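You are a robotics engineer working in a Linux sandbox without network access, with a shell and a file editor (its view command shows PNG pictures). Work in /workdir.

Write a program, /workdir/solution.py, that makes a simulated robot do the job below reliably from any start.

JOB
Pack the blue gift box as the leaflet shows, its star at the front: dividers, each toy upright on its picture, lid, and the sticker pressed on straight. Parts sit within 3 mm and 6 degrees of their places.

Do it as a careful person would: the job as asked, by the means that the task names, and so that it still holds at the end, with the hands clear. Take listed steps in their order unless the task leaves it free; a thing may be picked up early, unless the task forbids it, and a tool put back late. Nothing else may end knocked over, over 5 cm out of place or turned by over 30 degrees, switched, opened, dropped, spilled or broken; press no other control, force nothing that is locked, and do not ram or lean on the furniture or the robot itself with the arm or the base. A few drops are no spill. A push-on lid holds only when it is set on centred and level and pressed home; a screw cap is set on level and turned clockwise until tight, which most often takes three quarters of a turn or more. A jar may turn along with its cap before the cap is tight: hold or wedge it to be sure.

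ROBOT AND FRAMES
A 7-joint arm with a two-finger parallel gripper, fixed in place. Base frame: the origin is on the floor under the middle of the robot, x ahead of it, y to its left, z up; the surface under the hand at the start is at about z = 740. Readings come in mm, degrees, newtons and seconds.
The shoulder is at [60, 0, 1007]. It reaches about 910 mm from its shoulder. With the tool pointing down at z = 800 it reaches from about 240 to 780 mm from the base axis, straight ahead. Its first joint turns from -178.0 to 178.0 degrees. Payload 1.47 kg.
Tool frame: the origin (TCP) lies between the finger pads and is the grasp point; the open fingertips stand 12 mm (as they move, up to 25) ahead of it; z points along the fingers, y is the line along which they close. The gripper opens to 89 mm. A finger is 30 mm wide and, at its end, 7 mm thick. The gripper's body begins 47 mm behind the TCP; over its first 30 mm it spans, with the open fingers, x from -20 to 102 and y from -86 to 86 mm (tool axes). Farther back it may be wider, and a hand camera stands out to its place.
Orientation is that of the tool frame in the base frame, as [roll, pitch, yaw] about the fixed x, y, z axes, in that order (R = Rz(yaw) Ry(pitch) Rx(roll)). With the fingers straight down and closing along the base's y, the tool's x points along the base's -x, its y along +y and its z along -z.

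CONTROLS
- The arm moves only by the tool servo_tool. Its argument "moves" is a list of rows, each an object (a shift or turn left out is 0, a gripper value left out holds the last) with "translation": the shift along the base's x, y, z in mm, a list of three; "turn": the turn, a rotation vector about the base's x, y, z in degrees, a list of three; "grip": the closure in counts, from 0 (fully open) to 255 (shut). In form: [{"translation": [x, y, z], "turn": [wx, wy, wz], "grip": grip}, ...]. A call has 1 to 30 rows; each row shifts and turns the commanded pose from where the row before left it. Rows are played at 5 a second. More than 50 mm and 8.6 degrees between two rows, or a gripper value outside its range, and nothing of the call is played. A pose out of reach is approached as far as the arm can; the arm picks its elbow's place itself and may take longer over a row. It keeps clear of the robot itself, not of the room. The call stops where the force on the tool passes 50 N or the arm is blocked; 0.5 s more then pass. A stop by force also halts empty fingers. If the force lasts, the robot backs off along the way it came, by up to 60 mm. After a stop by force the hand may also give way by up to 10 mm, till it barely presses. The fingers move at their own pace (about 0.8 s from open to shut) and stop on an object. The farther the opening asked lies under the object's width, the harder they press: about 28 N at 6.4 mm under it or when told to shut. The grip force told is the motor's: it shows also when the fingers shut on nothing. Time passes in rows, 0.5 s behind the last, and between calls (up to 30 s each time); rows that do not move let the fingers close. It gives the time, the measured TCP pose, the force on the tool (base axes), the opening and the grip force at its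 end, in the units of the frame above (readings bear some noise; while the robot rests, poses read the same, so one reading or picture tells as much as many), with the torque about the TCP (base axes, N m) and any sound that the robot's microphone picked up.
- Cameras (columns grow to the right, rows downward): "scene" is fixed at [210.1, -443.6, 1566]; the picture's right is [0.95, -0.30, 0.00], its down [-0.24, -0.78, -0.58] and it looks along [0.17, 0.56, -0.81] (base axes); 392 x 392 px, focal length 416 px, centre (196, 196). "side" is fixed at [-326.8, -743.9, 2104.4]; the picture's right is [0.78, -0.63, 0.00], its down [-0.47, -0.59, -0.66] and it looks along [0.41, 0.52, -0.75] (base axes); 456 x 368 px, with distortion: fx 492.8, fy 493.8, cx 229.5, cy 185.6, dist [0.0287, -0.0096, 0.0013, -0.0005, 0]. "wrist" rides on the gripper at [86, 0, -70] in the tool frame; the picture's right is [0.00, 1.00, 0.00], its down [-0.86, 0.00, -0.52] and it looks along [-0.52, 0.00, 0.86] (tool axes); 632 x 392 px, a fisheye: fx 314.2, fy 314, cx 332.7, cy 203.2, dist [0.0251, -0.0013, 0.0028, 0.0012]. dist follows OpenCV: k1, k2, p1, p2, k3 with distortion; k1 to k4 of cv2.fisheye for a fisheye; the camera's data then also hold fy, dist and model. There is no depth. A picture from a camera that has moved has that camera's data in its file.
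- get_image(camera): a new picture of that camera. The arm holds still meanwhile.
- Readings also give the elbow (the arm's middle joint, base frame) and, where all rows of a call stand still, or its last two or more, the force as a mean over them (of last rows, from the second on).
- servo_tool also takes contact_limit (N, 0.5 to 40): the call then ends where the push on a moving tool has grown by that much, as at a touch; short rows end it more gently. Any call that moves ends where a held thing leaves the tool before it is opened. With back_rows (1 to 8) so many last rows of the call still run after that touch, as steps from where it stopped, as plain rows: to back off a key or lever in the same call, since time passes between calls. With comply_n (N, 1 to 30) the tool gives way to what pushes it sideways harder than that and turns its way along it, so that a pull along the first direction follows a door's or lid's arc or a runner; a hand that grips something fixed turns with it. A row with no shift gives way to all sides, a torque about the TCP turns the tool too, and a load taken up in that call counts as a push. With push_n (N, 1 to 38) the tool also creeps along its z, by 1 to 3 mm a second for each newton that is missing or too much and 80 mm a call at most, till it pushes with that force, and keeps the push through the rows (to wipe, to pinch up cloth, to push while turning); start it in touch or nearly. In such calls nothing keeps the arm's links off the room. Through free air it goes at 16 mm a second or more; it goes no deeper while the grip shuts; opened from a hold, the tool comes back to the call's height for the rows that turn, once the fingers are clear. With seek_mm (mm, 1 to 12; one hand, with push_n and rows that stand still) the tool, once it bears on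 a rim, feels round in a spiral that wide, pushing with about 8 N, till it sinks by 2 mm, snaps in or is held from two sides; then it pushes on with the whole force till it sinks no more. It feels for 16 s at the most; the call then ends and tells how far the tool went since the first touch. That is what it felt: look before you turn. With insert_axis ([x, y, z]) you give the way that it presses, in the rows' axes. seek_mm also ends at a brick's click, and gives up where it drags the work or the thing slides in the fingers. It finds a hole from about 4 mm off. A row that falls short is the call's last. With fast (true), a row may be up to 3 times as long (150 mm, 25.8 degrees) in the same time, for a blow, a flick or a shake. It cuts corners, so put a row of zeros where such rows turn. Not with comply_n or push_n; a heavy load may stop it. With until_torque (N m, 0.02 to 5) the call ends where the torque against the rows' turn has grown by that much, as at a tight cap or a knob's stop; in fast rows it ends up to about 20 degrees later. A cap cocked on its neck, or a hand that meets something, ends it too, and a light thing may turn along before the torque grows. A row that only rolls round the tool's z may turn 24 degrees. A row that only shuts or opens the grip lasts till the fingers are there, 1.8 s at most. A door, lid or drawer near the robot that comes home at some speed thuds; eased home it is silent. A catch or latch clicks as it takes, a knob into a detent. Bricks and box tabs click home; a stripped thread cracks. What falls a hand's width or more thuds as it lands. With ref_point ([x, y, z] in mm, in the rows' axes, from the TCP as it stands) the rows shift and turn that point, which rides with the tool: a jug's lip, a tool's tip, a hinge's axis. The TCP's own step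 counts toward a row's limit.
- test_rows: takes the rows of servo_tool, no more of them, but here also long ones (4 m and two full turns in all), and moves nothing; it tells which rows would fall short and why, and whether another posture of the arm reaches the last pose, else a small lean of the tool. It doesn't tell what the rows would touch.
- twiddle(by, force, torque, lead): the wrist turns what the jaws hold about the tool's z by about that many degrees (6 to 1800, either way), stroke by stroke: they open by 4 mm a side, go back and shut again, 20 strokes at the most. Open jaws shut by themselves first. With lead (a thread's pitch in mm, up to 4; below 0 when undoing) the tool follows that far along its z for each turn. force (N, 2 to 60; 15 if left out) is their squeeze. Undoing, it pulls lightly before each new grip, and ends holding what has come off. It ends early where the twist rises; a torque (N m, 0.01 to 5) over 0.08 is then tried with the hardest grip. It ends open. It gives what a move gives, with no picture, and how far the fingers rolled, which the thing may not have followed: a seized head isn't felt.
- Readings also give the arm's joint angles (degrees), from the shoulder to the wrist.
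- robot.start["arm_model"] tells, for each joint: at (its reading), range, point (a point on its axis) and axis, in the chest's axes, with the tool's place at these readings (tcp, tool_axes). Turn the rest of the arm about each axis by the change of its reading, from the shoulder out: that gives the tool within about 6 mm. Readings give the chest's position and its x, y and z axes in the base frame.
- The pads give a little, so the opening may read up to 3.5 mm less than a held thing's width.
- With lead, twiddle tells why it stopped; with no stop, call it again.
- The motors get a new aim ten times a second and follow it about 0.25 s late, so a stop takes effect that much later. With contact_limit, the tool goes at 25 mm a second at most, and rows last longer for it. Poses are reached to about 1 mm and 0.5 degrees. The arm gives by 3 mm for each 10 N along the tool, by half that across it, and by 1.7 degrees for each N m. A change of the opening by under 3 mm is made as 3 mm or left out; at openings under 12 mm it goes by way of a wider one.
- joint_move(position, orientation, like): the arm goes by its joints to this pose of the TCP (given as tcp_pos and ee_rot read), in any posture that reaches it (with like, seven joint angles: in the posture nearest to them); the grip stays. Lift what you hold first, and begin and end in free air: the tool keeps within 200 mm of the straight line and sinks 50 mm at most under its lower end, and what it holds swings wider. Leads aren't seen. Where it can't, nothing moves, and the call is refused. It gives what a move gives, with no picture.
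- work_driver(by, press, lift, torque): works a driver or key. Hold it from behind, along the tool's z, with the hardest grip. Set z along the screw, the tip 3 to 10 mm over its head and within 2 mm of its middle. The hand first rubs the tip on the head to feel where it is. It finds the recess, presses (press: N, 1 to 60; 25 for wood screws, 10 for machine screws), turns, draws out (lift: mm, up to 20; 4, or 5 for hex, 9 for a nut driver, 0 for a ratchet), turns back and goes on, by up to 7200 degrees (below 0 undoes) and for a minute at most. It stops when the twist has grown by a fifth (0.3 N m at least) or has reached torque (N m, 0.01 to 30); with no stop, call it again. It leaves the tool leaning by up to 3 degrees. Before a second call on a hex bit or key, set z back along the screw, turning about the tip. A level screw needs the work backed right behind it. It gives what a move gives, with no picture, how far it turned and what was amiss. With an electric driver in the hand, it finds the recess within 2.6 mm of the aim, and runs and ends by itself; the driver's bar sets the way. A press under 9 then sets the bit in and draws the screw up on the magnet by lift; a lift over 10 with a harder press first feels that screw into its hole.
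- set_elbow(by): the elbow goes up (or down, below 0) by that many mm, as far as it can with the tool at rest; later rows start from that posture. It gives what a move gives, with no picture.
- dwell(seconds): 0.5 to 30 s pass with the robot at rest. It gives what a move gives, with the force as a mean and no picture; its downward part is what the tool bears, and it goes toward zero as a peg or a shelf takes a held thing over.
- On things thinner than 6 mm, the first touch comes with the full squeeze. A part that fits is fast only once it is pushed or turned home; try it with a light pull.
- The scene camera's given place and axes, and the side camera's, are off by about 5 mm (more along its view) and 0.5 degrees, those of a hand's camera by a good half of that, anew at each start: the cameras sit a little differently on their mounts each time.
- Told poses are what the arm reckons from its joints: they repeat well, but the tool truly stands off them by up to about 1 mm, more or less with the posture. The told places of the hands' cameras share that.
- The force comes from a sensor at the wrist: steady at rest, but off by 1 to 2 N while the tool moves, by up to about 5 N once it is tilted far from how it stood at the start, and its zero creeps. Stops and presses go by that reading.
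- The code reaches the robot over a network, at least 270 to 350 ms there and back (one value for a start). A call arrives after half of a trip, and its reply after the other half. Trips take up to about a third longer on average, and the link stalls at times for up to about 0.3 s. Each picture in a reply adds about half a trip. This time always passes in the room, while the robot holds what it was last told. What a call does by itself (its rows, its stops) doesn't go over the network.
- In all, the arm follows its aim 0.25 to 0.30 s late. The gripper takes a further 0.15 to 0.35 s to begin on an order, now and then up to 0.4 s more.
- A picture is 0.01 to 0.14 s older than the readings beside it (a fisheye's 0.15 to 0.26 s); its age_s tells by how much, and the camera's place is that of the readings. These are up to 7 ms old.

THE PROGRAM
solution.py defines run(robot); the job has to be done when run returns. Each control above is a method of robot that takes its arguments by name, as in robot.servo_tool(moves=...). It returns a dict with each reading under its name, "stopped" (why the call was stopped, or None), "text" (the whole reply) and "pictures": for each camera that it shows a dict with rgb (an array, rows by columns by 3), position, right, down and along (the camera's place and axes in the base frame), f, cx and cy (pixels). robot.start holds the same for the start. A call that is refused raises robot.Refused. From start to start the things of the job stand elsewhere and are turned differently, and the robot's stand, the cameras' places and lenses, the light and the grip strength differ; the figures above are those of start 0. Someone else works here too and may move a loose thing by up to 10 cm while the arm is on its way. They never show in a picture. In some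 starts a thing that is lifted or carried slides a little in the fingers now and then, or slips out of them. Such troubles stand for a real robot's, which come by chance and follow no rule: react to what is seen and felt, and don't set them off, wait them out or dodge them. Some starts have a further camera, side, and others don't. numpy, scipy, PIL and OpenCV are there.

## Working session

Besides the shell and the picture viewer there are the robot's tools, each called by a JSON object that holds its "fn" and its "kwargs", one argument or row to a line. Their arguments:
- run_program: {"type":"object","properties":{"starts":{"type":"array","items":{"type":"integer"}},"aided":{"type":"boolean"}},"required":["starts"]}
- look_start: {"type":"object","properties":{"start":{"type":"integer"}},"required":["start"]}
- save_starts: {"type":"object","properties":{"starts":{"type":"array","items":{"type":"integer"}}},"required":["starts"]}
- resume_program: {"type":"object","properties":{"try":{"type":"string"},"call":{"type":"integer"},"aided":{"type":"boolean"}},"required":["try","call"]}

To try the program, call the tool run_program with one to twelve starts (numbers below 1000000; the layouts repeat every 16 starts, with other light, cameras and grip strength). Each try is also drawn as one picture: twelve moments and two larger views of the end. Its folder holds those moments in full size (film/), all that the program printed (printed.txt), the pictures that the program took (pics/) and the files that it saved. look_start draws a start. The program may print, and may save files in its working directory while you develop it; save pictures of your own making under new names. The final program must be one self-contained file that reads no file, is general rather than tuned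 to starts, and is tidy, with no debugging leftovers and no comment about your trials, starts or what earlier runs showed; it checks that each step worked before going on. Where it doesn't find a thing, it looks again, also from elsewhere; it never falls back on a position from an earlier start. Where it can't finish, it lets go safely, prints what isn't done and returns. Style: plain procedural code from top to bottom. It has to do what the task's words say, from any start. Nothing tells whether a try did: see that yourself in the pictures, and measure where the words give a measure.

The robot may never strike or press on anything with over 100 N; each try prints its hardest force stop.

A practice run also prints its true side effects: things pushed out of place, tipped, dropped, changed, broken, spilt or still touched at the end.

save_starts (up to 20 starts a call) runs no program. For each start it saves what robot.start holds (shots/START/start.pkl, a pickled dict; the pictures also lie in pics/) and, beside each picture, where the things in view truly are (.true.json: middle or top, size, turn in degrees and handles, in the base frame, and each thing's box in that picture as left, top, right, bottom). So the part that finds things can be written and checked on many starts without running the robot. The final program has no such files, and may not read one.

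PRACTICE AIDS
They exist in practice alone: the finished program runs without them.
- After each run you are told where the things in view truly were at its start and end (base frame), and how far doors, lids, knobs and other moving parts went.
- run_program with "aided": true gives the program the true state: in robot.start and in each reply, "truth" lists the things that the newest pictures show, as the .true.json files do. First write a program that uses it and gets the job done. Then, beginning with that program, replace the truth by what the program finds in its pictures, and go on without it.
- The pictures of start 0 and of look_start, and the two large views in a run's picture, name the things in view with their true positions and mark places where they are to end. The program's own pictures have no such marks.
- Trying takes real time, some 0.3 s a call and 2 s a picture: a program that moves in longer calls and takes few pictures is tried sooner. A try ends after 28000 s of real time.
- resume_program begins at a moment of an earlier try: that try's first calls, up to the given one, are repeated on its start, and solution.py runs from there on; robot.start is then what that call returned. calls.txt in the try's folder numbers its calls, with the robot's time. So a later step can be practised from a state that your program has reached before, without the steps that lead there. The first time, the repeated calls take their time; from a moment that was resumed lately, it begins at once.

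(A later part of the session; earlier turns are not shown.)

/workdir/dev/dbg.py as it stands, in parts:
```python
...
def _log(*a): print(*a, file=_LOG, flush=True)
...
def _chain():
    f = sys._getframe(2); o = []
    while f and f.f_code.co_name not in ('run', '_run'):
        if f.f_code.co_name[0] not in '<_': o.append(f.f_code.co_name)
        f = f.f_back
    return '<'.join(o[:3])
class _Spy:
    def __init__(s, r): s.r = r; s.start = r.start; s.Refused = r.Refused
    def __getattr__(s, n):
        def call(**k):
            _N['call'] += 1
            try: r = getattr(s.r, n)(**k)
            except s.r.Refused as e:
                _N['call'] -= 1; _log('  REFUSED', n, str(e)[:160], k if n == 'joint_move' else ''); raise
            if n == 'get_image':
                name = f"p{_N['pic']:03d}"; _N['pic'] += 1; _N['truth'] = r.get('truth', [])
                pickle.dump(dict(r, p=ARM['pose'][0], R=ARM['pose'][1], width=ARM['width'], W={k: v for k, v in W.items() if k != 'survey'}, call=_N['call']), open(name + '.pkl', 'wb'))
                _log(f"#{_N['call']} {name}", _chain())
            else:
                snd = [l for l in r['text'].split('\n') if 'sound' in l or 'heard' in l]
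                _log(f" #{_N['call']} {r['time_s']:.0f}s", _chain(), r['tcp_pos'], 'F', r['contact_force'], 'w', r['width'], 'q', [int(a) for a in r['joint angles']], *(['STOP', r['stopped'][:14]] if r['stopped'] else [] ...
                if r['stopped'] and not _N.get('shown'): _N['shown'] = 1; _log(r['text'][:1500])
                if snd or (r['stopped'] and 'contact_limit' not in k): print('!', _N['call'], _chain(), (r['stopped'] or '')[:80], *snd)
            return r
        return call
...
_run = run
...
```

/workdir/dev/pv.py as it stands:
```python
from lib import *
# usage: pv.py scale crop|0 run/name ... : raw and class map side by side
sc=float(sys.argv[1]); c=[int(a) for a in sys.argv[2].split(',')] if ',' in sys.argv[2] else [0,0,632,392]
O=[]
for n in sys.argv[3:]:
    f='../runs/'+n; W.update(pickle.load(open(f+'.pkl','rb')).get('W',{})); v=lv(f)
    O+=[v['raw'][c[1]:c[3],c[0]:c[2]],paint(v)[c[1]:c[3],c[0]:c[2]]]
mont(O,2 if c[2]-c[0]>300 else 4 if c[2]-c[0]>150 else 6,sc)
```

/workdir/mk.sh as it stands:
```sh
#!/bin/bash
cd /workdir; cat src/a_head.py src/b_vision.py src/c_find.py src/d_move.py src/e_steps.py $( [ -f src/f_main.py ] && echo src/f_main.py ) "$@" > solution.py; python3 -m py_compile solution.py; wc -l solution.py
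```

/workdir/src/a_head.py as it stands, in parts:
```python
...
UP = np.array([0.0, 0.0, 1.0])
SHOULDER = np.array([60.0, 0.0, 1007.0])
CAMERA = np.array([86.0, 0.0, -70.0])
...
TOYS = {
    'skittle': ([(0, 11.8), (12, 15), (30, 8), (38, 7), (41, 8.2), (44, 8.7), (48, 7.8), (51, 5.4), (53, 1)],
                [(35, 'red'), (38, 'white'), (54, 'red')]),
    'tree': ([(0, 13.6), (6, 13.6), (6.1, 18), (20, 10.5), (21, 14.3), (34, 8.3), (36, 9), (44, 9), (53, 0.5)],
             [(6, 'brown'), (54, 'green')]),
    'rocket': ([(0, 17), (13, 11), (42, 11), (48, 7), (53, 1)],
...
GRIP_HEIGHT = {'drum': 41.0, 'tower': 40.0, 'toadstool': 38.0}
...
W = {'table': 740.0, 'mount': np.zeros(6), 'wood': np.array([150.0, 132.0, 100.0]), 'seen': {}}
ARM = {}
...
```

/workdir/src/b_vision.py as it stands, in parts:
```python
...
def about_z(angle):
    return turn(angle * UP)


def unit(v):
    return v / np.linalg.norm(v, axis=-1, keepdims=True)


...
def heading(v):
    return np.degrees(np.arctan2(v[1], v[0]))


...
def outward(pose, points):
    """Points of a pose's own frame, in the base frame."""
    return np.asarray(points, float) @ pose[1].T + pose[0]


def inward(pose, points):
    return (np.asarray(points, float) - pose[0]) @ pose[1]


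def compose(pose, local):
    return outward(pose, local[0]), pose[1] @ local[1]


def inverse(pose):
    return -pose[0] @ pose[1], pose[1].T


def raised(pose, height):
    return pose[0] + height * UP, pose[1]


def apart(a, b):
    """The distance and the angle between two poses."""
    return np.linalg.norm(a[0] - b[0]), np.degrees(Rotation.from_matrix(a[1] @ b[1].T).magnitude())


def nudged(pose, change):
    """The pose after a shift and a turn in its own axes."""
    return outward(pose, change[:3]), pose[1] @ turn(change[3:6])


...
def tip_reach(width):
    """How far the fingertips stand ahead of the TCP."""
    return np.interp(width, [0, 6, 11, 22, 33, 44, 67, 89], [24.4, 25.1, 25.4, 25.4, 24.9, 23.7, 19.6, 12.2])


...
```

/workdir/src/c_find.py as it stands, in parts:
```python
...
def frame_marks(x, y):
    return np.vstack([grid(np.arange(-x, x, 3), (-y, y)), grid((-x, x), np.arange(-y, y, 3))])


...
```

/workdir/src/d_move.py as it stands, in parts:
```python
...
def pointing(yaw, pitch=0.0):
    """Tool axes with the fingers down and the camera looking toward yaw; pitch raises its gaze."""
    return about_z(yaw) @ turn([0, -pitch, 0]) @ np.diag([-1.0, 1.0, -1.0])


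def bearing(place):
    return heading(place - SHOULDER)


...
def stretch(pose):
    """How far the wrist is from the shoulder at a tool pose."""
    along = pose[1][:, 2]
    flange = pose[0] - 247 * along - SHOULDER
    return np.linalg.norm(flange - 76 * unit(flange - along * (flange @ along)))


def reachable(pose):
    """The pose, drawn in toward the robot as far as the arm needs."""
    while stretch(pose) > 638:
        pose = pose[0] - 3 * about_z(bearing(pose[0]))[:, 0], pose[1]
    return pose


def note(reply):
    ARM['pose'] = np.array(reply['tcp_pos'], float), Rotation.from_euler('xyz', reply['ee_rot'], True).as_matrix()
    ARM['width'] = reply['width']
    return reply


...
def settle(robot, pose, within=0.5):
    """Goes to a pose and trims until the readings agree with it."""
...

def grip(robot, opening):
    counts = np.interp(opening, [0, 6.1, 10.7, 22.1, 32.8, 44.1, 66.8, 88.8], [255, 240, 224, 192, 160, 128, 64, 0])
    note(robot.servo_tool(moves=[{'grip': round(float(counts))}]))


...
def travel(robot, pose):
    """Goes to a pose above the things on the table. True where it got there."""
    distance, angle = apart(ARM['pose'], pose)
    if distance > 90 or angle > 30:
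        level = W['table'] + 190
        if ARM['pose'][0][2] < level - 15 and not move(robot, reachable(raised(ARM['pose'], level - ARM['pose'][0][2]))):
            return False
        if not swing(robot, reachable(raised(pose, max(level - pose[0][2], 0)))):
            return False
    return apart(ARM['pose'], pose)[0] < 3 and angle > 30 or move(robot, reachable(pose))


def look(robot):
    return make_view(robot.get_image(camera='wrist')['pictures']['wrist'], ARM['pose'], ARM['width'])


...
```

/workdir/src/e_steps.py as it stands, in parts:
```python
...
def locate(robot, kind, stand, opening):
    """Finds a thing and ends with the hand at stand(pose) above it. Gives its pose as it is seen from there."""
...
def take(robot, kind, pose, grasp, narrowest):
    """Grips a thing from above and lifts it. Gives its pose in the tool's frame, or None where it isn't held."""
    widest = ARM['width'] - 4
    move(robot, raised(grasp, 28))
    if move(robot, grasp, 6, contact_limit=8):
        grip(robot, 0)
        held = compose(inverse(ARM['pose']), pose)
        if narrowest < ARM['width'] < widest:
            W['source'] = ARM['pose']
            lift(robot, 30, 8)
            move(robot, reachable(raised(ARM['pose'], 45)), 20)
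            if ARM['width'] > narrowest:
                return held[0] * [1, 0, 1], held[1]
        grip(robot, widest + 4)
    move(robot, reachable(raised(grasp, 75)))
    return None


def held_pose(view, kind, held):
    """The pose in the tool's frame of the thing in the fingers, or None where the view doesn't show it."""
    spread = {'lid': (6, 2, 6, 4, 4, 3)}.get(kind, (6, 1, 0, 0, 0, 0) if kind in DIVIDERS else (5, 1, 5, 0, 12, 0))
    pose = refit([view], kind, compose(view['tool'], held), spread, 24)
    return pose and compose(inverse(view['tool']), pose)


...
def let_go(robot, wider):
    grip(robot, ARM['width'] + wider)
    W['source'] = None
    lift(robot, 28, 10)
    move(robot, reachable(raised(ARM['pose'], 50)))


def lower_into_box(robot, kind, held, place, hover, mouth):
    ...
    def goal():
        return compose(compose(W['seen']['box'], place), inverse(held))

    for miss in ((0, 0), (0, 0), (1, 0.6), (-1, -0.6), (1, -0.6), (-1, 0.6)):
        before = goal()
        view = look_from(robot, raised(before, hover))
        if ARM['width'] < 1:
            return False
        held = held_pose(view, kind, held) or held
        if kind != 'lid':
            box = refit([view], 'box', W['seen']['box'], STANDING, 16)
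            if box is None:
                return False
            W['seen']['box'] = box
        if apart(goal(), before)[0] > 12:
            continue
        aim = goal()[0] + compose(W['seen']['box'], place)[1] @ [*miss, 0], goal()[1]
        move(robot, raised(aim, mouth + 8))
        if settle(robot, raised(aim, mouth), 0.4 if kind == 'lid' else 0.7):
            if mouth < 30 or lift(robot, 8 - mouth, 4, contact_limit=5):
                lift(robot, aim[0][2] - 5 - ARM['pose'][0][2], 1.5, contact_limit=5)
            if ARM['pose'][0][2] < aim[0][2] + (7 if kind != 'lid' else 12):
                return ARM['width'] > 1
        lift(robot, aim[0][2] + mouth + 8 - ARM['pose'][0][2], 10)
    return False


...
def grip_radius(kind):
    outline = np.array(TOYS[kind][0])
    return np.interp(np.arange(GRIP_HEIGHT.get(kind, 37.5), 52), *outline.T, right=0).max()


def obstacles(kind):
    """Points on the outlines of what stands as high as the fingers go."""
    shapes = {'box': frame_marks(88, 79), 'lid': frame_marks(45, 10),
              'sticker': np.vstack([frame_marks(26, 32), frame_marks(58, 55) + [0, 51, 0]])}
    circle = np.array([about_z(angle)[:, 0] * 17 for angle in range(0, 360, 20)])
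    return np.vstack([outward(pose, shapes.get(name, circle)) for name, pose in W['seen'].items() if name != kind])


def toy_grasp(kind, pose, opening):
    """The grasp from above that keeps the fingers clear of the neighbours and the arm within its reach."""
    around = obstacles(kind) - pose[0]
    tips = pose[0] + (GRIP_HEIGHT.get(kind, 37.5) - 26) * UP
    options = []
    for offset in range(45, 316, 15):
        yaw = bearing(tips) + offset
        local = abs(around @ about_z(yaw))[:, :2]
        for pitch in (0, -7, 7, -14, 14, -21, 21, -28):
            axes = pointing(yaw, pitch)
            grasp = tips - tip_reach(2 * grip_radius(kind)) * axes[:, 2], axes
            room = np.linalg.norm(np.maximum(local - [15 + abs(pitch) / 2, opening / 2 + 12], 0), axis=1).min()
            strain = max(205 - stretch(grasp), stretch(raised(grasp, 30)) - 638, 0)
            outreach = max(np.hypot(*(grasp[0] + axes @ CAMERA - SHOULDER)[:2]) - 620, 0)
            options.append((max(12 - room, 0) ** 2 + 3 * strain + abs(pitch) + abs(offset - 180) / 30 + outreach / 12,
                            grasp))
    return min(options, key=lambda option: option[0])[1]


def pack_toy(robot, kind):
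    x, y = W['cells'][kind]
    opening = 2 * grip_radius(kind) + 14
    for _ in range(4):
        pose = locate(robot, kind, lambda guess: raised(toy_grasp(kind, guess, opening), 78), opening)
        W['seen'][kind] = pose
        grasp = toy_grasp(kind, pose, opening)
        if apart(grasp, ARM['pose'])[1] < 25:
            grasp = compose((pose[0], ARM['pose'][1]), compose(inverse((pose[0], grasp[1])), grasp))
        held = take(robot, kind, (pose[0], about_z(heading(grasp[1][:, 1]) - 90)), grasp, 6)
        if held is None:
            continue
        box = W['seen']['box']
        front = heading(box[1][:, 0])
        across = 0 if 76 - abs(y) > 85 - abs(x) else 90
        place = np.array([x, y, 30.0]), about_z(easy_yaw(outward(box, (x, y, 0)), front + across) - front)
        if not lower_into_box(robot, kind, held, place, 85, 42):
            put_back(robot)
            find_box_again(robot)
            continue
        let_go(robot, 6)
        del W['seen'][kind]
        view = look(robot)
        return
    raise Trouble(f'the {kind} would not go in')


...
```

```bash
cd /workdir; python3 - <<'E'
s=open('src/d_move.py').read()
a=s.index('def note('); b=s.index('def grip(')
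s=s[:a]+'''def note(reply, asked=None):
    """Keeps the readings, and with them an estimate of the pose that the arm is commanded to."""
    pose = np.array(reply['tcp_pos'], float), Rotation.from_euler('xyz', reply['ee_rot'], True).as_matrix()
    ARM.update(pose=pose, aim=pose, width=reply['width'], force=np.array(reply['contact_force']))
    if asked and not reply['stopped'] and apart(pose, asked) < (2.5, 0):
        shift, spin = compose(inverse(asked), pose)
        ARM['aim'] = nudged(asked, 0.3 * np.append(shift, Rotation.from_matrix(spin).as_rotvec(degrees=True)))
    return reply


def move(robot, pose, step=45.0, **limits):
    """Goes straight to a pose. True where nothing stopped the tool."""
    shift = pose[0] - ARM['aim'][0]
    spin = Rotation.from_matrix(pose[1] @ ARM['aim'][1].T).as_rotvec(degrees=True)
    count = int(max(np.linalg.norm(shift) / step, np.linalg.norm(spin) / 8)) + 1
    row = {'translation': (shift / count).tolist(), 'turn': (spin / count).tolist()}
    for left in range(count, 0, -30):
        if note(robot.servo_tool(moves=[row] * min(left, 30), **limits), pose)['stopped']:
            return False
    return True


def lift(robot, height, step=45.0, **limits):
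    return move(robot, reachable(raised(ARM['aim'], height)), step, **limits)


'''+s[b:]
s=s.replace("note(robot.servo_tool(moves=[{'grip': round(float(counts))}]))","note(robot.servo_tool(moves=[{'grip': round(float(counts))}]), ARM['aim'])")
s=s.replace("apart(pose, asked) < (2.5, 0):","np.less(apart(pose, asked), (2.5, 1.5)).all():")
s=s.replace("""        if ARM['pose'][0][2] < level - 15 and not move(robot, reachable(raised(ARM['pose'], level - ARM['pose'][0][2]))):""","""        if ARM['pose'][0][2] < level - 15 and not lift(robot, level - ARM['pose'][0][2]):""")
open('src/d_move.py','w').write(s)

s=open('src/e_steps.py').read()
s=s.replace("move(robot, reachable(raised(ARM['pose'], 45)), 20)","lift(robot, 45, 20)").replace("move(robot, reachable(raised(ARM['pose'], 50)))","lift(robot, 50)")
s=s.replace("""                return held[0] * [1, 0, 1], held[1]
""","""                along = unit(held[1][:, 0] * [1, 0, 1])
                across = np.array([0, np.sign(held[1][1, 1]), 0])
                return held[0] * [1, 0, 1], np.array([along, across, np.cross(along, across)]).T
""")
s=s.replace("if settle(robot, raised(aim, mouth), 0.4 if kind == 'lid' else 0.7):","if move(robot, raised(aim, mouth), 4, contact_limit=5):")
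a=s.index('def obstacles('); b=s.index('def pack_toy(')
s=s[:a]+'''def obstacles(kind):
    """Points on the upper outlines of what stands about."""
    ring = np.array([about_z(angle)[:, 0] * 15 for angle in range(0, 360, 20)]) + 24 * UP
    shapes = {'box': frame_marks(88, 79) + 62 * UP, 'lid': frame_marks(45, 10) + 44 * UP,
              'sticker': np.vstack([frame_marks(22, 28), frame_marks(56, 55) + [0, 52, 0]])}
    return np.vstack([outward(pose, shapes.get(name, ring)) for name, pose in W['seen'].items() if name != kind])


def clearance(tool, opening, points):
    """How far the hand at a pose stays from the points."""
    x, y, z = inward(tool, points).T
    tip, half = tip_reach(opening), opening / 2
    parts = ((0, 15, half + 7, tip), (0, 16, half + 12, tip - 17), (0, 18, half + 28, tip - 38), (41, 61, 86, -47))
    return min(np.linalg.norm(np.maximum([abs(x - middle) - long, abs(y) - wide, z - front], 0), axis=0).min()
               for middle, long, wide, front in parts)


def toy_grasp(kind, pose, opening, favourite):
    """The grasp from above that keeps the hand clear of the neighbours, the toy in sight and the arm within reach."""
    around = obstacles(kind)
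    tips = pose[0] + (GRIP_HEIGHT.get(kind, 37.5) - 26) * UP
    options = []
    for offset in range(30, 331, 15):
        for pitch in (0, -7, 7, -14, 14, -21, 21, -28):
            axes = pointing(bearing(tips) + offset, pitch)
            grasp = tips - tip_reach(2 * grip_radius(kind)) * axes[:, 2], axes
            gaze = unit(outward(grasp, CAMERA) + 78 * UP - pose[0])
            sight = np.linalg.norm(np.cross(around - pose[0], gaze), axis=1).min()
            strain = max(205 - stretch(grasp), stretch(raised(grasp, 30)) - 638, 0)
            outreach = max(np.hypot(*(outward(grasp, CAMERA) - SHOULDER)[:2]) - 620, 0)
            options.append((max(12 - clearance(grasp, opening, around), 0) ** 2 + 2 * max(24 - sight, 0) + 3 * strain
                            + abs(pitch) + abs(offset - favourite) / 30 + outreach / 12, grasp))
    return min(options, key=lambda option: option[0])[1]


'''+s[b:]
s=s.replace('''        pose = locate(robot, kind, lambda guess: raised(toy_grasp(kind, guess, opening), 78), opening)
        W['seen'][kind] = pose
        grasp = toy_grasp(kind, pose, opening)
        if apart(grasp, ARM['pose'])[1] < 25:
            grasp = compose((pose[0], ARM['pose'][1]), compose(inverse((pose[0], grasp[1])), grasp))
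''','''        pose = locate(robot, kind, lambda guess: raised(toy_grasp(kind, guess, opening, 180), 78), opening)
        W['seen'][kind] = pose
        grasp = toy_grasp(kind, pose, opening, (heading(ARM['pose'][1][:, 1]) - 90 - bearing(pose[0])) % 360)
''')
open('src/e_steps.py','w').write(s)
s=open('dev/dbg.py').read()
s=s.replace("                if r['stopped'] and not _N.get('shown'): _N['shown'] = 1; _log(r['text'][:1500])\n","")
open('dev/dbg.py','w').write(s)
E
./mk.sh dev/dbg.py
```

```text
973 solution.py
```

{"fn": "run_program", "kwargs": {
  "starts": [0],
  "aided": true
}}

```text
start 0: the program crashed; ended at 563 s after 351 calls; force stops 0; side effects: none; picture: runs/016_start0/film.png
truly, at the start (base frame, mm): toy gift box middle [479.0, 163.0, 771.0], turned -89.0 degrees; long divider middle [356.0, 451.0, 763.0], turned -77.0 degrees; short divider middle [323.0, 444.0, 763.0], turned -77.0 degrees; long divider middle [423.0, 466.0, 763.0], turned -77.0 degrees; short divider middle [390.0, 459.0, 763.0], turned -77.0 degrees; wooden skittle middle [333.0, -241.0, 766.0], turned -172.0 degrees; wooden tree middle [415.0, -26.0, 766.0], turned -120.0 degrees; wooden rocket middle [562.0, -111.0, 766.0], turned -168.0 degrees; wooden bell middle [590.0, 23.0, 766.0], turned 13.0 degrees; wooden lighthouse middle [356.0, 197.0, 766.0], turned 69.0 degrees; wooden toadstool middle [279.0, 25.0, 766.0], turned -101.0 degrees; wooden drum middle [290.0, 252.0, 763.0], turned -27.0 degrees; wooden cupcake middle [349.0, 280.0, 766.0], turned -160.0 degrees; wooden tower middle [391.0, -210.0, 766.0], turned -69.0 degrees; ribboned lid middle [547.0, 405.0, 762.0], turned -90.0 degrees; gift sticker middle [610.0, -116.0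, 816.0], turned -96.0 degrees
truly, at the end (base frame, mm): toy gift box middle [533.0, 172.0, 771.0], turned -88.0 degrees; long divider middle [557.0, 173.0, 762.0], turned -88.0 degrees; short divider middle [534.0, 144.0, 762.0], turned -178.0 degrees; long divider middle [508.0, 171.0, 762.0], turned -88.0 degrees; short divider middle [532.0, 199.0, 762.0], turned -178.0 degrees; wooden skittle middle [333.0, -241.0, 766.0], turned -172.0 degrees; wooden tree middle [440.0, -29.0, 767.0], turned -121.0 degrees; wooden rocket middle [578.0, 116.0, 770.0], turned -169.0 degrees; wooden bell middle [590.0, 23.0, 766.0], turned 13.0 degrees; wooden lighthouse middle [356.0, 197.0, 766.0], turned 69.0 degrees; wooden toadstool middle [279.0, 25.0, 766.0], turned -101.0 degrees; wooden drum middle [290.0, 252.0, 763.0], turned -27.0 degrees; wooden cupcake middle [349.0, 280.0, 766.0], turned -160.0 degrees; wooden tower middle [391.0, -210.0, 766.0], turned -69.0 degrees; ribboned lid middle [547.0, 405.0, 762.0], turned -90.0 degrees; gift sticker middle [610.0, -116.0, 816.0], turned -96.0 degrees
cpu 36 pics 57
Traceback (most recent call last):
  File "solution.py", line 972, in run
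    try: _run(_Spy(robot))
         ~~~~^^^^^^^^^^^^^
  File "solution.py", line 918, in run
    pack_toy(robot, kind)
    ~~~~~~~~^^^^^^^^^^^^^
  File "solution.py", line 867, in pack_toy
    raise Trouble(f'the {kind} would not go in')
<run_path>.Trouble: the tree would not go in
```

```bash
cd /workdir; cat > dev/lg.sh <<'E'
#!/bin/bash
# lg.sh run from to : compact log
sed -n "${2:-1},${3:-9999}p" /workdir/runs/$1/log.txt | sed -E 's/ q \[[^]]*\]//; s/ +/ /g; s/\[ /[/g; s/ \]/]/g; s/STOP stopped in row/STOP/; s/lower_into_box/lib/g' | grep -v 'swing<\|move<travel' | cut -c1-${4:-170}
E
chmod +x dev/lg.sh; grep -n 'pack_toy' runs/016_start0/log.txt | head -1; dev/lg.sh 016_start0 | grep -n 'STOP\|refit\|held_pose' | head -70
```

```text
157: #122 228s grip<locate<pack_toy [473.2, 189.4, 869.4] F [0.2, -0.1, 0.0] w 35.9 q [29, 0, -3, 139, -9, 31, 32]
31: refit long divider [355.6 450.9 781.3] [0. 0. 102.6] d [-5.3 -0.5 0.] q 1.00 TRUE [356.0, 451.0, 763.0] -77.0 tilt 0
39: refit long divider [501.5 163.8 872.1] [0.1 -0.1 -88.9] d [-0.2 -1.2 -0.] q 1.00 TRUE [503.0, 164.0, 854.0] -89.0 tilt 0
40: held_pose long divider [2.7 -0. 11.4] [180. 12. 180.] -> [2.9 -1.2 11.4] [180. 12. 180.]
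41: refit box [478.2 163. 740.3] [0. 0. -88.9] d [-0.3 0. 0.] q 0.98 TRUE [479.0, 163.0, 771.0] -89.0 tilt 0
45: #49 96s move<lift<lib [504.1, 158.8, 790.7] F [0.0, -0.4, 0.4] w 2.7 STOP
53: refit long divider None d None q 0.00 TRUE [423.0, 466.0, 763.0] -77.0 tilt 0
56: refit long divider [421.8 466. 781.3] [0. 0. 102.6] d [1.3 0.9 0.] q 1.00 TRUE [423.0, 466.0, 763.0] -77.0 tilt 0
64: refit long divider [452.9 160.6 872.2] [0.1 -0.1 -88.9] d [-0.1 -0.7 0.] q 0.89 TRUE [454.0, 160.0, 854.0] -89.0 tilt 0
65: held_pose long divider [3.3 -0. 12.] [180. 12.2 180.] -> [3.4 -0.7 12.1] [180. 12.2 180.]
66: refit box [478.7 163.6 740.3] [0. 0. -88.8] d [-0.5 0.5 0.] q 0.97 TRUE [480.0, 163.0, 771.0] -89.0 tilt 0
70: #73 138s move<lift<lib [455.1, 156.1, 791.3] F [-0.3, -0.4, 0.3] w 2.7 STOP
78: refit short divider [321.5 443.2 781.3] [0. 0. 102.9] d [-0.9 -0.3 0.] q 1.00 TRUE [322.0, 443.0, 763.0] -77.0 tilt 0
86: refit short divider [478.8 136.7 872.6] [0.2 0.2 -178.5] d [-0.4 -0.2 0.] q 1.00 TRUE [479.0, 136.0, 854.0] -179.0 tilt 0
87: held_pose short divider [2.2 -0. 11.7] [180. 11.9 180.] -> [2.5 -0.2 11.7] [180. 11.9 180.]
88: refit box [479.5 162.4 740.3] [0. 0. -88.7] d [1.2 0.7 0.] q 0.98 TRUE [480.0, 162.0, 771.0] -89.0 tilt 0
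92: #94 179s move<lift<lib [475.2, 134.0, 791.5] F [0.3, -0.2, 1.8] w 2.7 STOP
100: refit short divider None d None q 0.00 TRUE [389.0, 459.0, 763.0] -77.0 tilt 0
103: refit short divider [387.6 458.3 781.3] [0. 0. 102.9] d [-0.8 -0.5 0.] q 1.00 TRUE [389.0, 459.0, 763.0] -77.0 tilt 0
111: refit short divider [478.9 190.3 872.8] [-0.3 -0. -178.7] d [0. -0.3 -0.] q 1.00 TRUE [479.0, 190.0, 854.0] -179.0 tilt 0
112: held_pose short divider [3. -0. 11.8] [180. 11.9 180.] -> [3. -0.3 11.8] [-180. 11.9 -180.]
113: refit box [479.5 161.9 740.3] [0. 0. -88.6] d [0.5 0. 0.] q 0.98 TRUE [480.0, 162.0, 771.0] -89.0 tilt 0
117: #118 222s move<lift<lib [473.7, 190.1, 791.2] F [0.1, -0.3, 0.6] w 2.7 STOP
124: refit rocket [561. -110.4 765.3] [0. 0. 3.] d [-3. 2.8 0.] q 0.23 TRUE [562.0, -111.0, 766.0] -168.0 tilt 0
132: refit rocket [531.1 107.5 859.8] [0.3 -1.2 -178.6] d [-0.3 -0.3 4.4] q 0.57 TRUE [531.0, 108.0, 857.0] -169.0 tilt 0
133: held_pose rocket [-5.5 -0. 36.2] [180. 28. 180.] -> [-3.2 -0.3 32.5] [-180. 29.2 -180.]
134: refit box [478.8 161.7 740.3] [0. 0. -88.6] d [0.2 -0.7 0.] q 1.00 TRUE [480.0, 162.0, 771.0] -89.0 tilt 0
138: #139 257s move<lift<lib [516.7, 107.0, 803.2] F [0.5, -0.4, 0.6] w 21.6 STOP
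146: refit tree [414.3 -26.3 765.3] [0. 0. 0.] d [-1.2 1.5 0.] q 0.98 TRUE [415.0, -26.0, 766.0] -120.0 tilt 0
154: refit tree [543.1 162.8 860.5] [-0. -36.9 -178.5] d [-13.9 -0. 4.] q 0.97 TRUE [529.0, 162.0, 857.0] -114.0 tilt 0
155: held_pose tree [0.1 -0. 36.7] [180. 0.1 180.] -> [14. 0. 32.7] [180. 37.1 180.]
156: refit box [479.2 162. 740.3] [0. 0. -88.6] d [-0.3 0.4 0.] q 1.00 TRUE [480.0, 162.0, 771.0] -89.0 tilt 0
159: refit tree [530.7 162.4 863.7] [0.2 -6.1 -178.6] d [-1.2 -0.1 9.4] q 0.95 TRUE [520.0, 162.0, 844.0] -110.0 tilt 37
160: held_pose tree [14. 0. 32.7] [180. 37.1 180.] -> [20.7 -0.1 25.9] [180. 42.9 180.]
161: refit box [479.5 162.1 740.3] [0. 0. -88.7] d [-0.1 0.3 0.] q 1.00 TRUE [480.0, 162.0, 771.0] -89.0 tilt 0
163: refit tree [527.9 163.2 860.1] [0.3 -0.9 -178.6] d [1.4 -0.2 4.8] q 0.95 TRUE [521.0, 162.0, 835.0] -108.0 tilt 43
164: held_pose tree [20.7 -0.1 25.9] [180. 42.9 180.] -> [22.9 -0.3 21.4] [180. 43.6 180.]
165: refit box [479.6 162.1 740.3] [0. 0. -88.7] d [-0. 0. 0.] q 0.99 TRUE [480.0, 162.0, 771.0] -89.0 tilt 0
168: #166 294s move<lift<lib [497.5, 161.8, 808.6] F [1.2, 0.0, 1.8] w 18.9 STOP
171: refit tree [526.4 163.2 863.7] [-0.1 -2.1 -178.6] d [2. 0.4 8.1] q 0.92 TRUE [522.0, 163.0, 830.0] -108.0 tilt 43
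172: held_pose tree [22.9 -0.3 21.4] [180. 43.6 180.] -> [27. 0.1 14.2] [180. 45.6 180.]
173: refit box [479.6 162. 740.3] [0. 0. -88.6] d [0.2 0. 0.] q 1.00 TRUE [480.0, 162.0, 771.0] -89.0 tilt 0
175: #171 300s move<lib<pack_toy [500.9, 162.4, 808.5] F [1.1, 0.0, 1.1] w 18.9 STOP
178: refit tree [527.9 163.4 860.] [0. -1.9 -178.7] d [1.3 -0. 5.] q 0.92 TRUE [527.0, 164.0, 822.0] -107.0 tilt 48
179: held_pose tree [27. 0.1 14.2] [180. 45.6 180.] -> [29.7 0.1 9.8] [180. 47.4 180.]
180: refit box [484.1 163.3 740.3] [0. 0. -88.4] d [-1.2 4.5 0.] q 0.99 TRUE [485.0, 163.0, 771.0] -88.0 tilt 0
182: #176 306s move<lib<pack_toy [505.8, 165.6, 808.0] F [1.3, -0.2, 3.0] w 18.9 STOP
185: refit tree [532.6 164. 854.5] [0.1 -1.6 -178.4] d [0.3 -0.2 3.2] q 0.90 TRUE [533.0, 164.0, 815.0] -105.0 tilt 54
186: held_pose tree [29.7 0.1 9.8] [180. 47.4 180.] -> [31.9 -0.1 7.4] [180. 48.6 180.]
187: refit box [489.6 164.9 740.3] [0. 0. -88.3] d [-1.5 5.6 0.] q 0.96 TRUE [490.0, 165.0, 771.0] -88.0 tilt 0
189: #181 311s move<lib<pack_toy [515.4, 165.9, 807.0] F [0.4, -0.4, 3.4] w 18.9 STOP
193: #187 323s move<put_back<pack_toy [415.3, -26.9, 802.6] F [-0.2, -0.1, 0.1] w 18.9 STOP
200: refit box [496.1 166.5 740.3] [0. 0. -88.2] d [-1.4 6.6 0.] q 1.00 TRUE [497.0, 167.0, 771.0] -88.0 tilt 0
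203: refit tree [420.8 -27.5 765.3] [0. 0. 1.] d [6.5 -1.2 0.] q 0.99 TRUE [421.0, -27.0, 767.0] -120.0 tilt 0
211: refit tree [557.9 168. 858.4] [-0.4 -32.9 -178.4] d [-11.7 -0.2 2.7] q 0.98 TRUE [546.0, 168.0, 857.0] -114.0 tilt 0
212: held_pose tree [-0.5 0. 37.4] [180. 0.3 180.] -> [11.3 -0.2 34.7] [180. 33.3 180.]
213: refit box [496. 166.7 740.3] [0. 0. -88.2] d [-0.2 -0.1 0.] q 1.00 TRUE [497.0, 167.0, 771.0] -88.0 tilt 0
216: refit tree [549.1 168.4 863.1] [-0.2 -9.7 -178.3] d [-3.5 -0.2 8.1] q 0.96 TRUE [537.0, 168.0, 848.0] -110.0 tilt 33
217: held_pose tree [11.3 -0.2 34.7] [180. 33.3 180.] -> [18.6 -0.4 29.9] [180. 43. 180.]
218: refit box [496.6 166.4 740.3] [0. 0. -88.3] d [0.2 0.6 0.] q 1.00 TRUE [497.0, 167.0, 771.0] -88.0 tilt 0
220: refit tree [544.8 167.7 859.4] [0. -0.7 -178.3] d [1.6 0.4 4.6] q 0.95 TRUE [537.0, 167.0, 838.0] -107.0 tilt 42
221: held_pose tree [18.6 -0.4 29.9] [180. 43. 180.] -> [20.6 -0. 25.4] [-180. 43.5 -180.]
222: refit box [496.3 166.5 740.3] [0. 0. -88.4] d [-0. -0.3 0.] q 1.00 TRUE [497.0, 167.0, 771.0] -88.0 tilt 0
225: #217 367s move<lift<lib [512.3, 166.4, 807.1] F [1.3, -0.1, 0.7] w 18.9 STOP
228: refit tree [544.9 168.5 858.3] [0.1 -0.5 -178.4] d [0.4 -0.2 3.8] q 0.94 TRUE [538.0, 168.0, 833.0] -107.0 tilt 43
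229: held_pose tree [20.6 -0. 25.4] [-180. 43.5 -180.] -> [22.9 -0.2 22.4] [180. 44. 180.]
230: refit box [498.9 166.8 740.3] [0. 0. -88.4] d [-0.3 2.6 0.] q 1.00 TRUE [499.0, 167.0, 771.0] -89.0 tilt 0
233: #223 374s move<lift<lib [518.0, 167.9, 808.5] F [1.3, -0.1, 1.4] w 18.9 STOP
236: refit tree [545.9 168. 859.4] [-0.3 -0.6 -178.4] d [1.6 0.4 3.6] q 0.94 TRUE [541.0, 168.0, 830.0] -107.0 tilt 43
237: held_pose tree [22.9 -0.2 22.4] [180. 44. 180.] -> [24.3 0.2 18.7] [180. 44.8 180.]
238: refit box [498.9 166.9 740.3] [0. 0. -88.4] d [-0.1 0.1 0.] q 0.99 TRUE [499.0, 167.0, 771.0] -89.0 tilt 0
```

```bash
cd /workdir/dev; grep -B1 'refit \(rocket\|tree\)' ../runs/016_start0/log.txt | grep -o 'p0[0-9][0-9]' | head -5; python3 pv.py 2 190,80,480,392 016_start0/p023 016_start0/p024 016_start0/p026 016_start0/p027 ; grep -n 'p02[2-8]' ../runs/016_start0/log.txt
```

```text
p022
p023
p025
p026
p027
161:#126 p022 look<look_from<locate
171:#135 p023 look<look_from<lower_into_box
182:#143 p024 look<pack_toy
187:#148 p025 look<look_from<locate
197:#157 p026 look<look_from<lower_into_box
204:#161 p027 look<look_from<lower_into_box
209:#163 p028 look<look_from<lower_into_box
```

View /workdir/v/t.png

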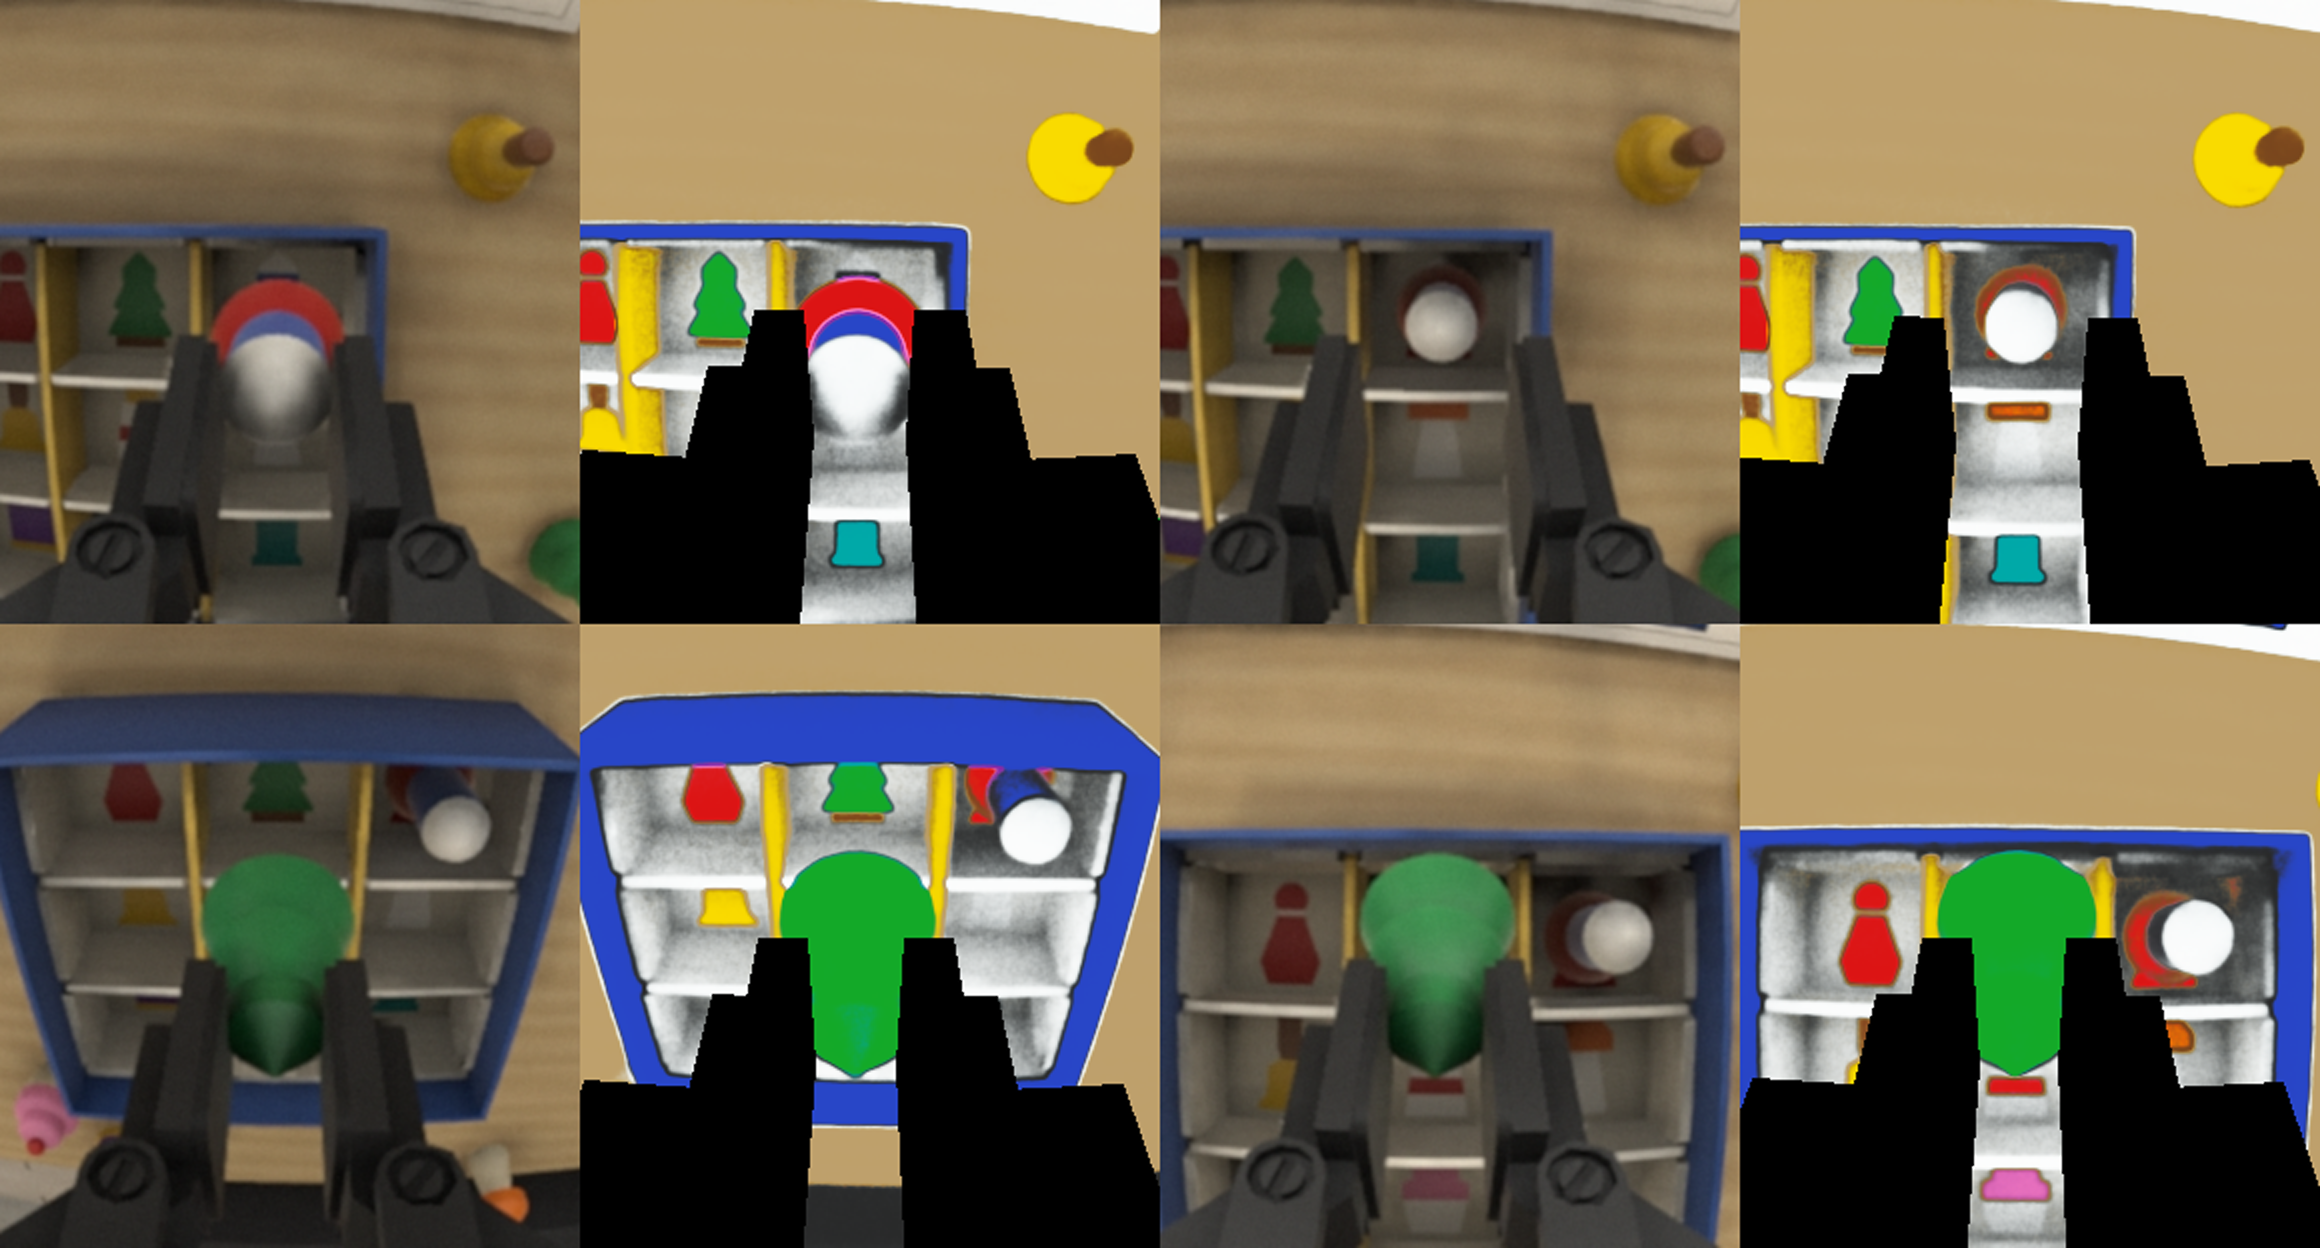

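```bash
cd /workdir; python3 - <<'E'
s=open('src/e_steps.py').read()
s=s.replace("""        held = held_pose(view, kind, held) or held
""","""        if kind not in TOYS:
            held = held_pose(view, kind, held) or held
""")
s=s.replace("""            W['source'] = ARM['pose']
""","""            W['source'] = ARM['pose']
            look(robot)
""")
open('src/e_steps.py','w').write(s)
s=open('dev/dbg.py').read()
s=s.replace("""                _log(f"#{_N['call']} {name}", _chain())
""","""                _log(f"#{_N['call']} {name}", _chain(), _held())
""")
s=s.replace("class _Spy:","""def _held():
    if not W.get('source') or not _N['truth']: return ''
    t = min(_N['truth'], key=lambda t: np.linalg.norm(t['centre'] - outward(ARM['pose'], (0, 0, 30))))
    return f"HELD {t['name']} {inward(ARM['pose'], t['centre'])} tilt {t['tilt']} w {ARM['width']}"
class _Spy:""")
s=s.replace("""    try: _run(_Spy(robot))
""","""    try: _run(_Spy(robot))
    except Trouble as e: print('TROUBLE', e)
""")
open('dev/dbg.py','w').write(s)
E
./mk.sh dev/dbg.py
```

```text
980 solution.py
```

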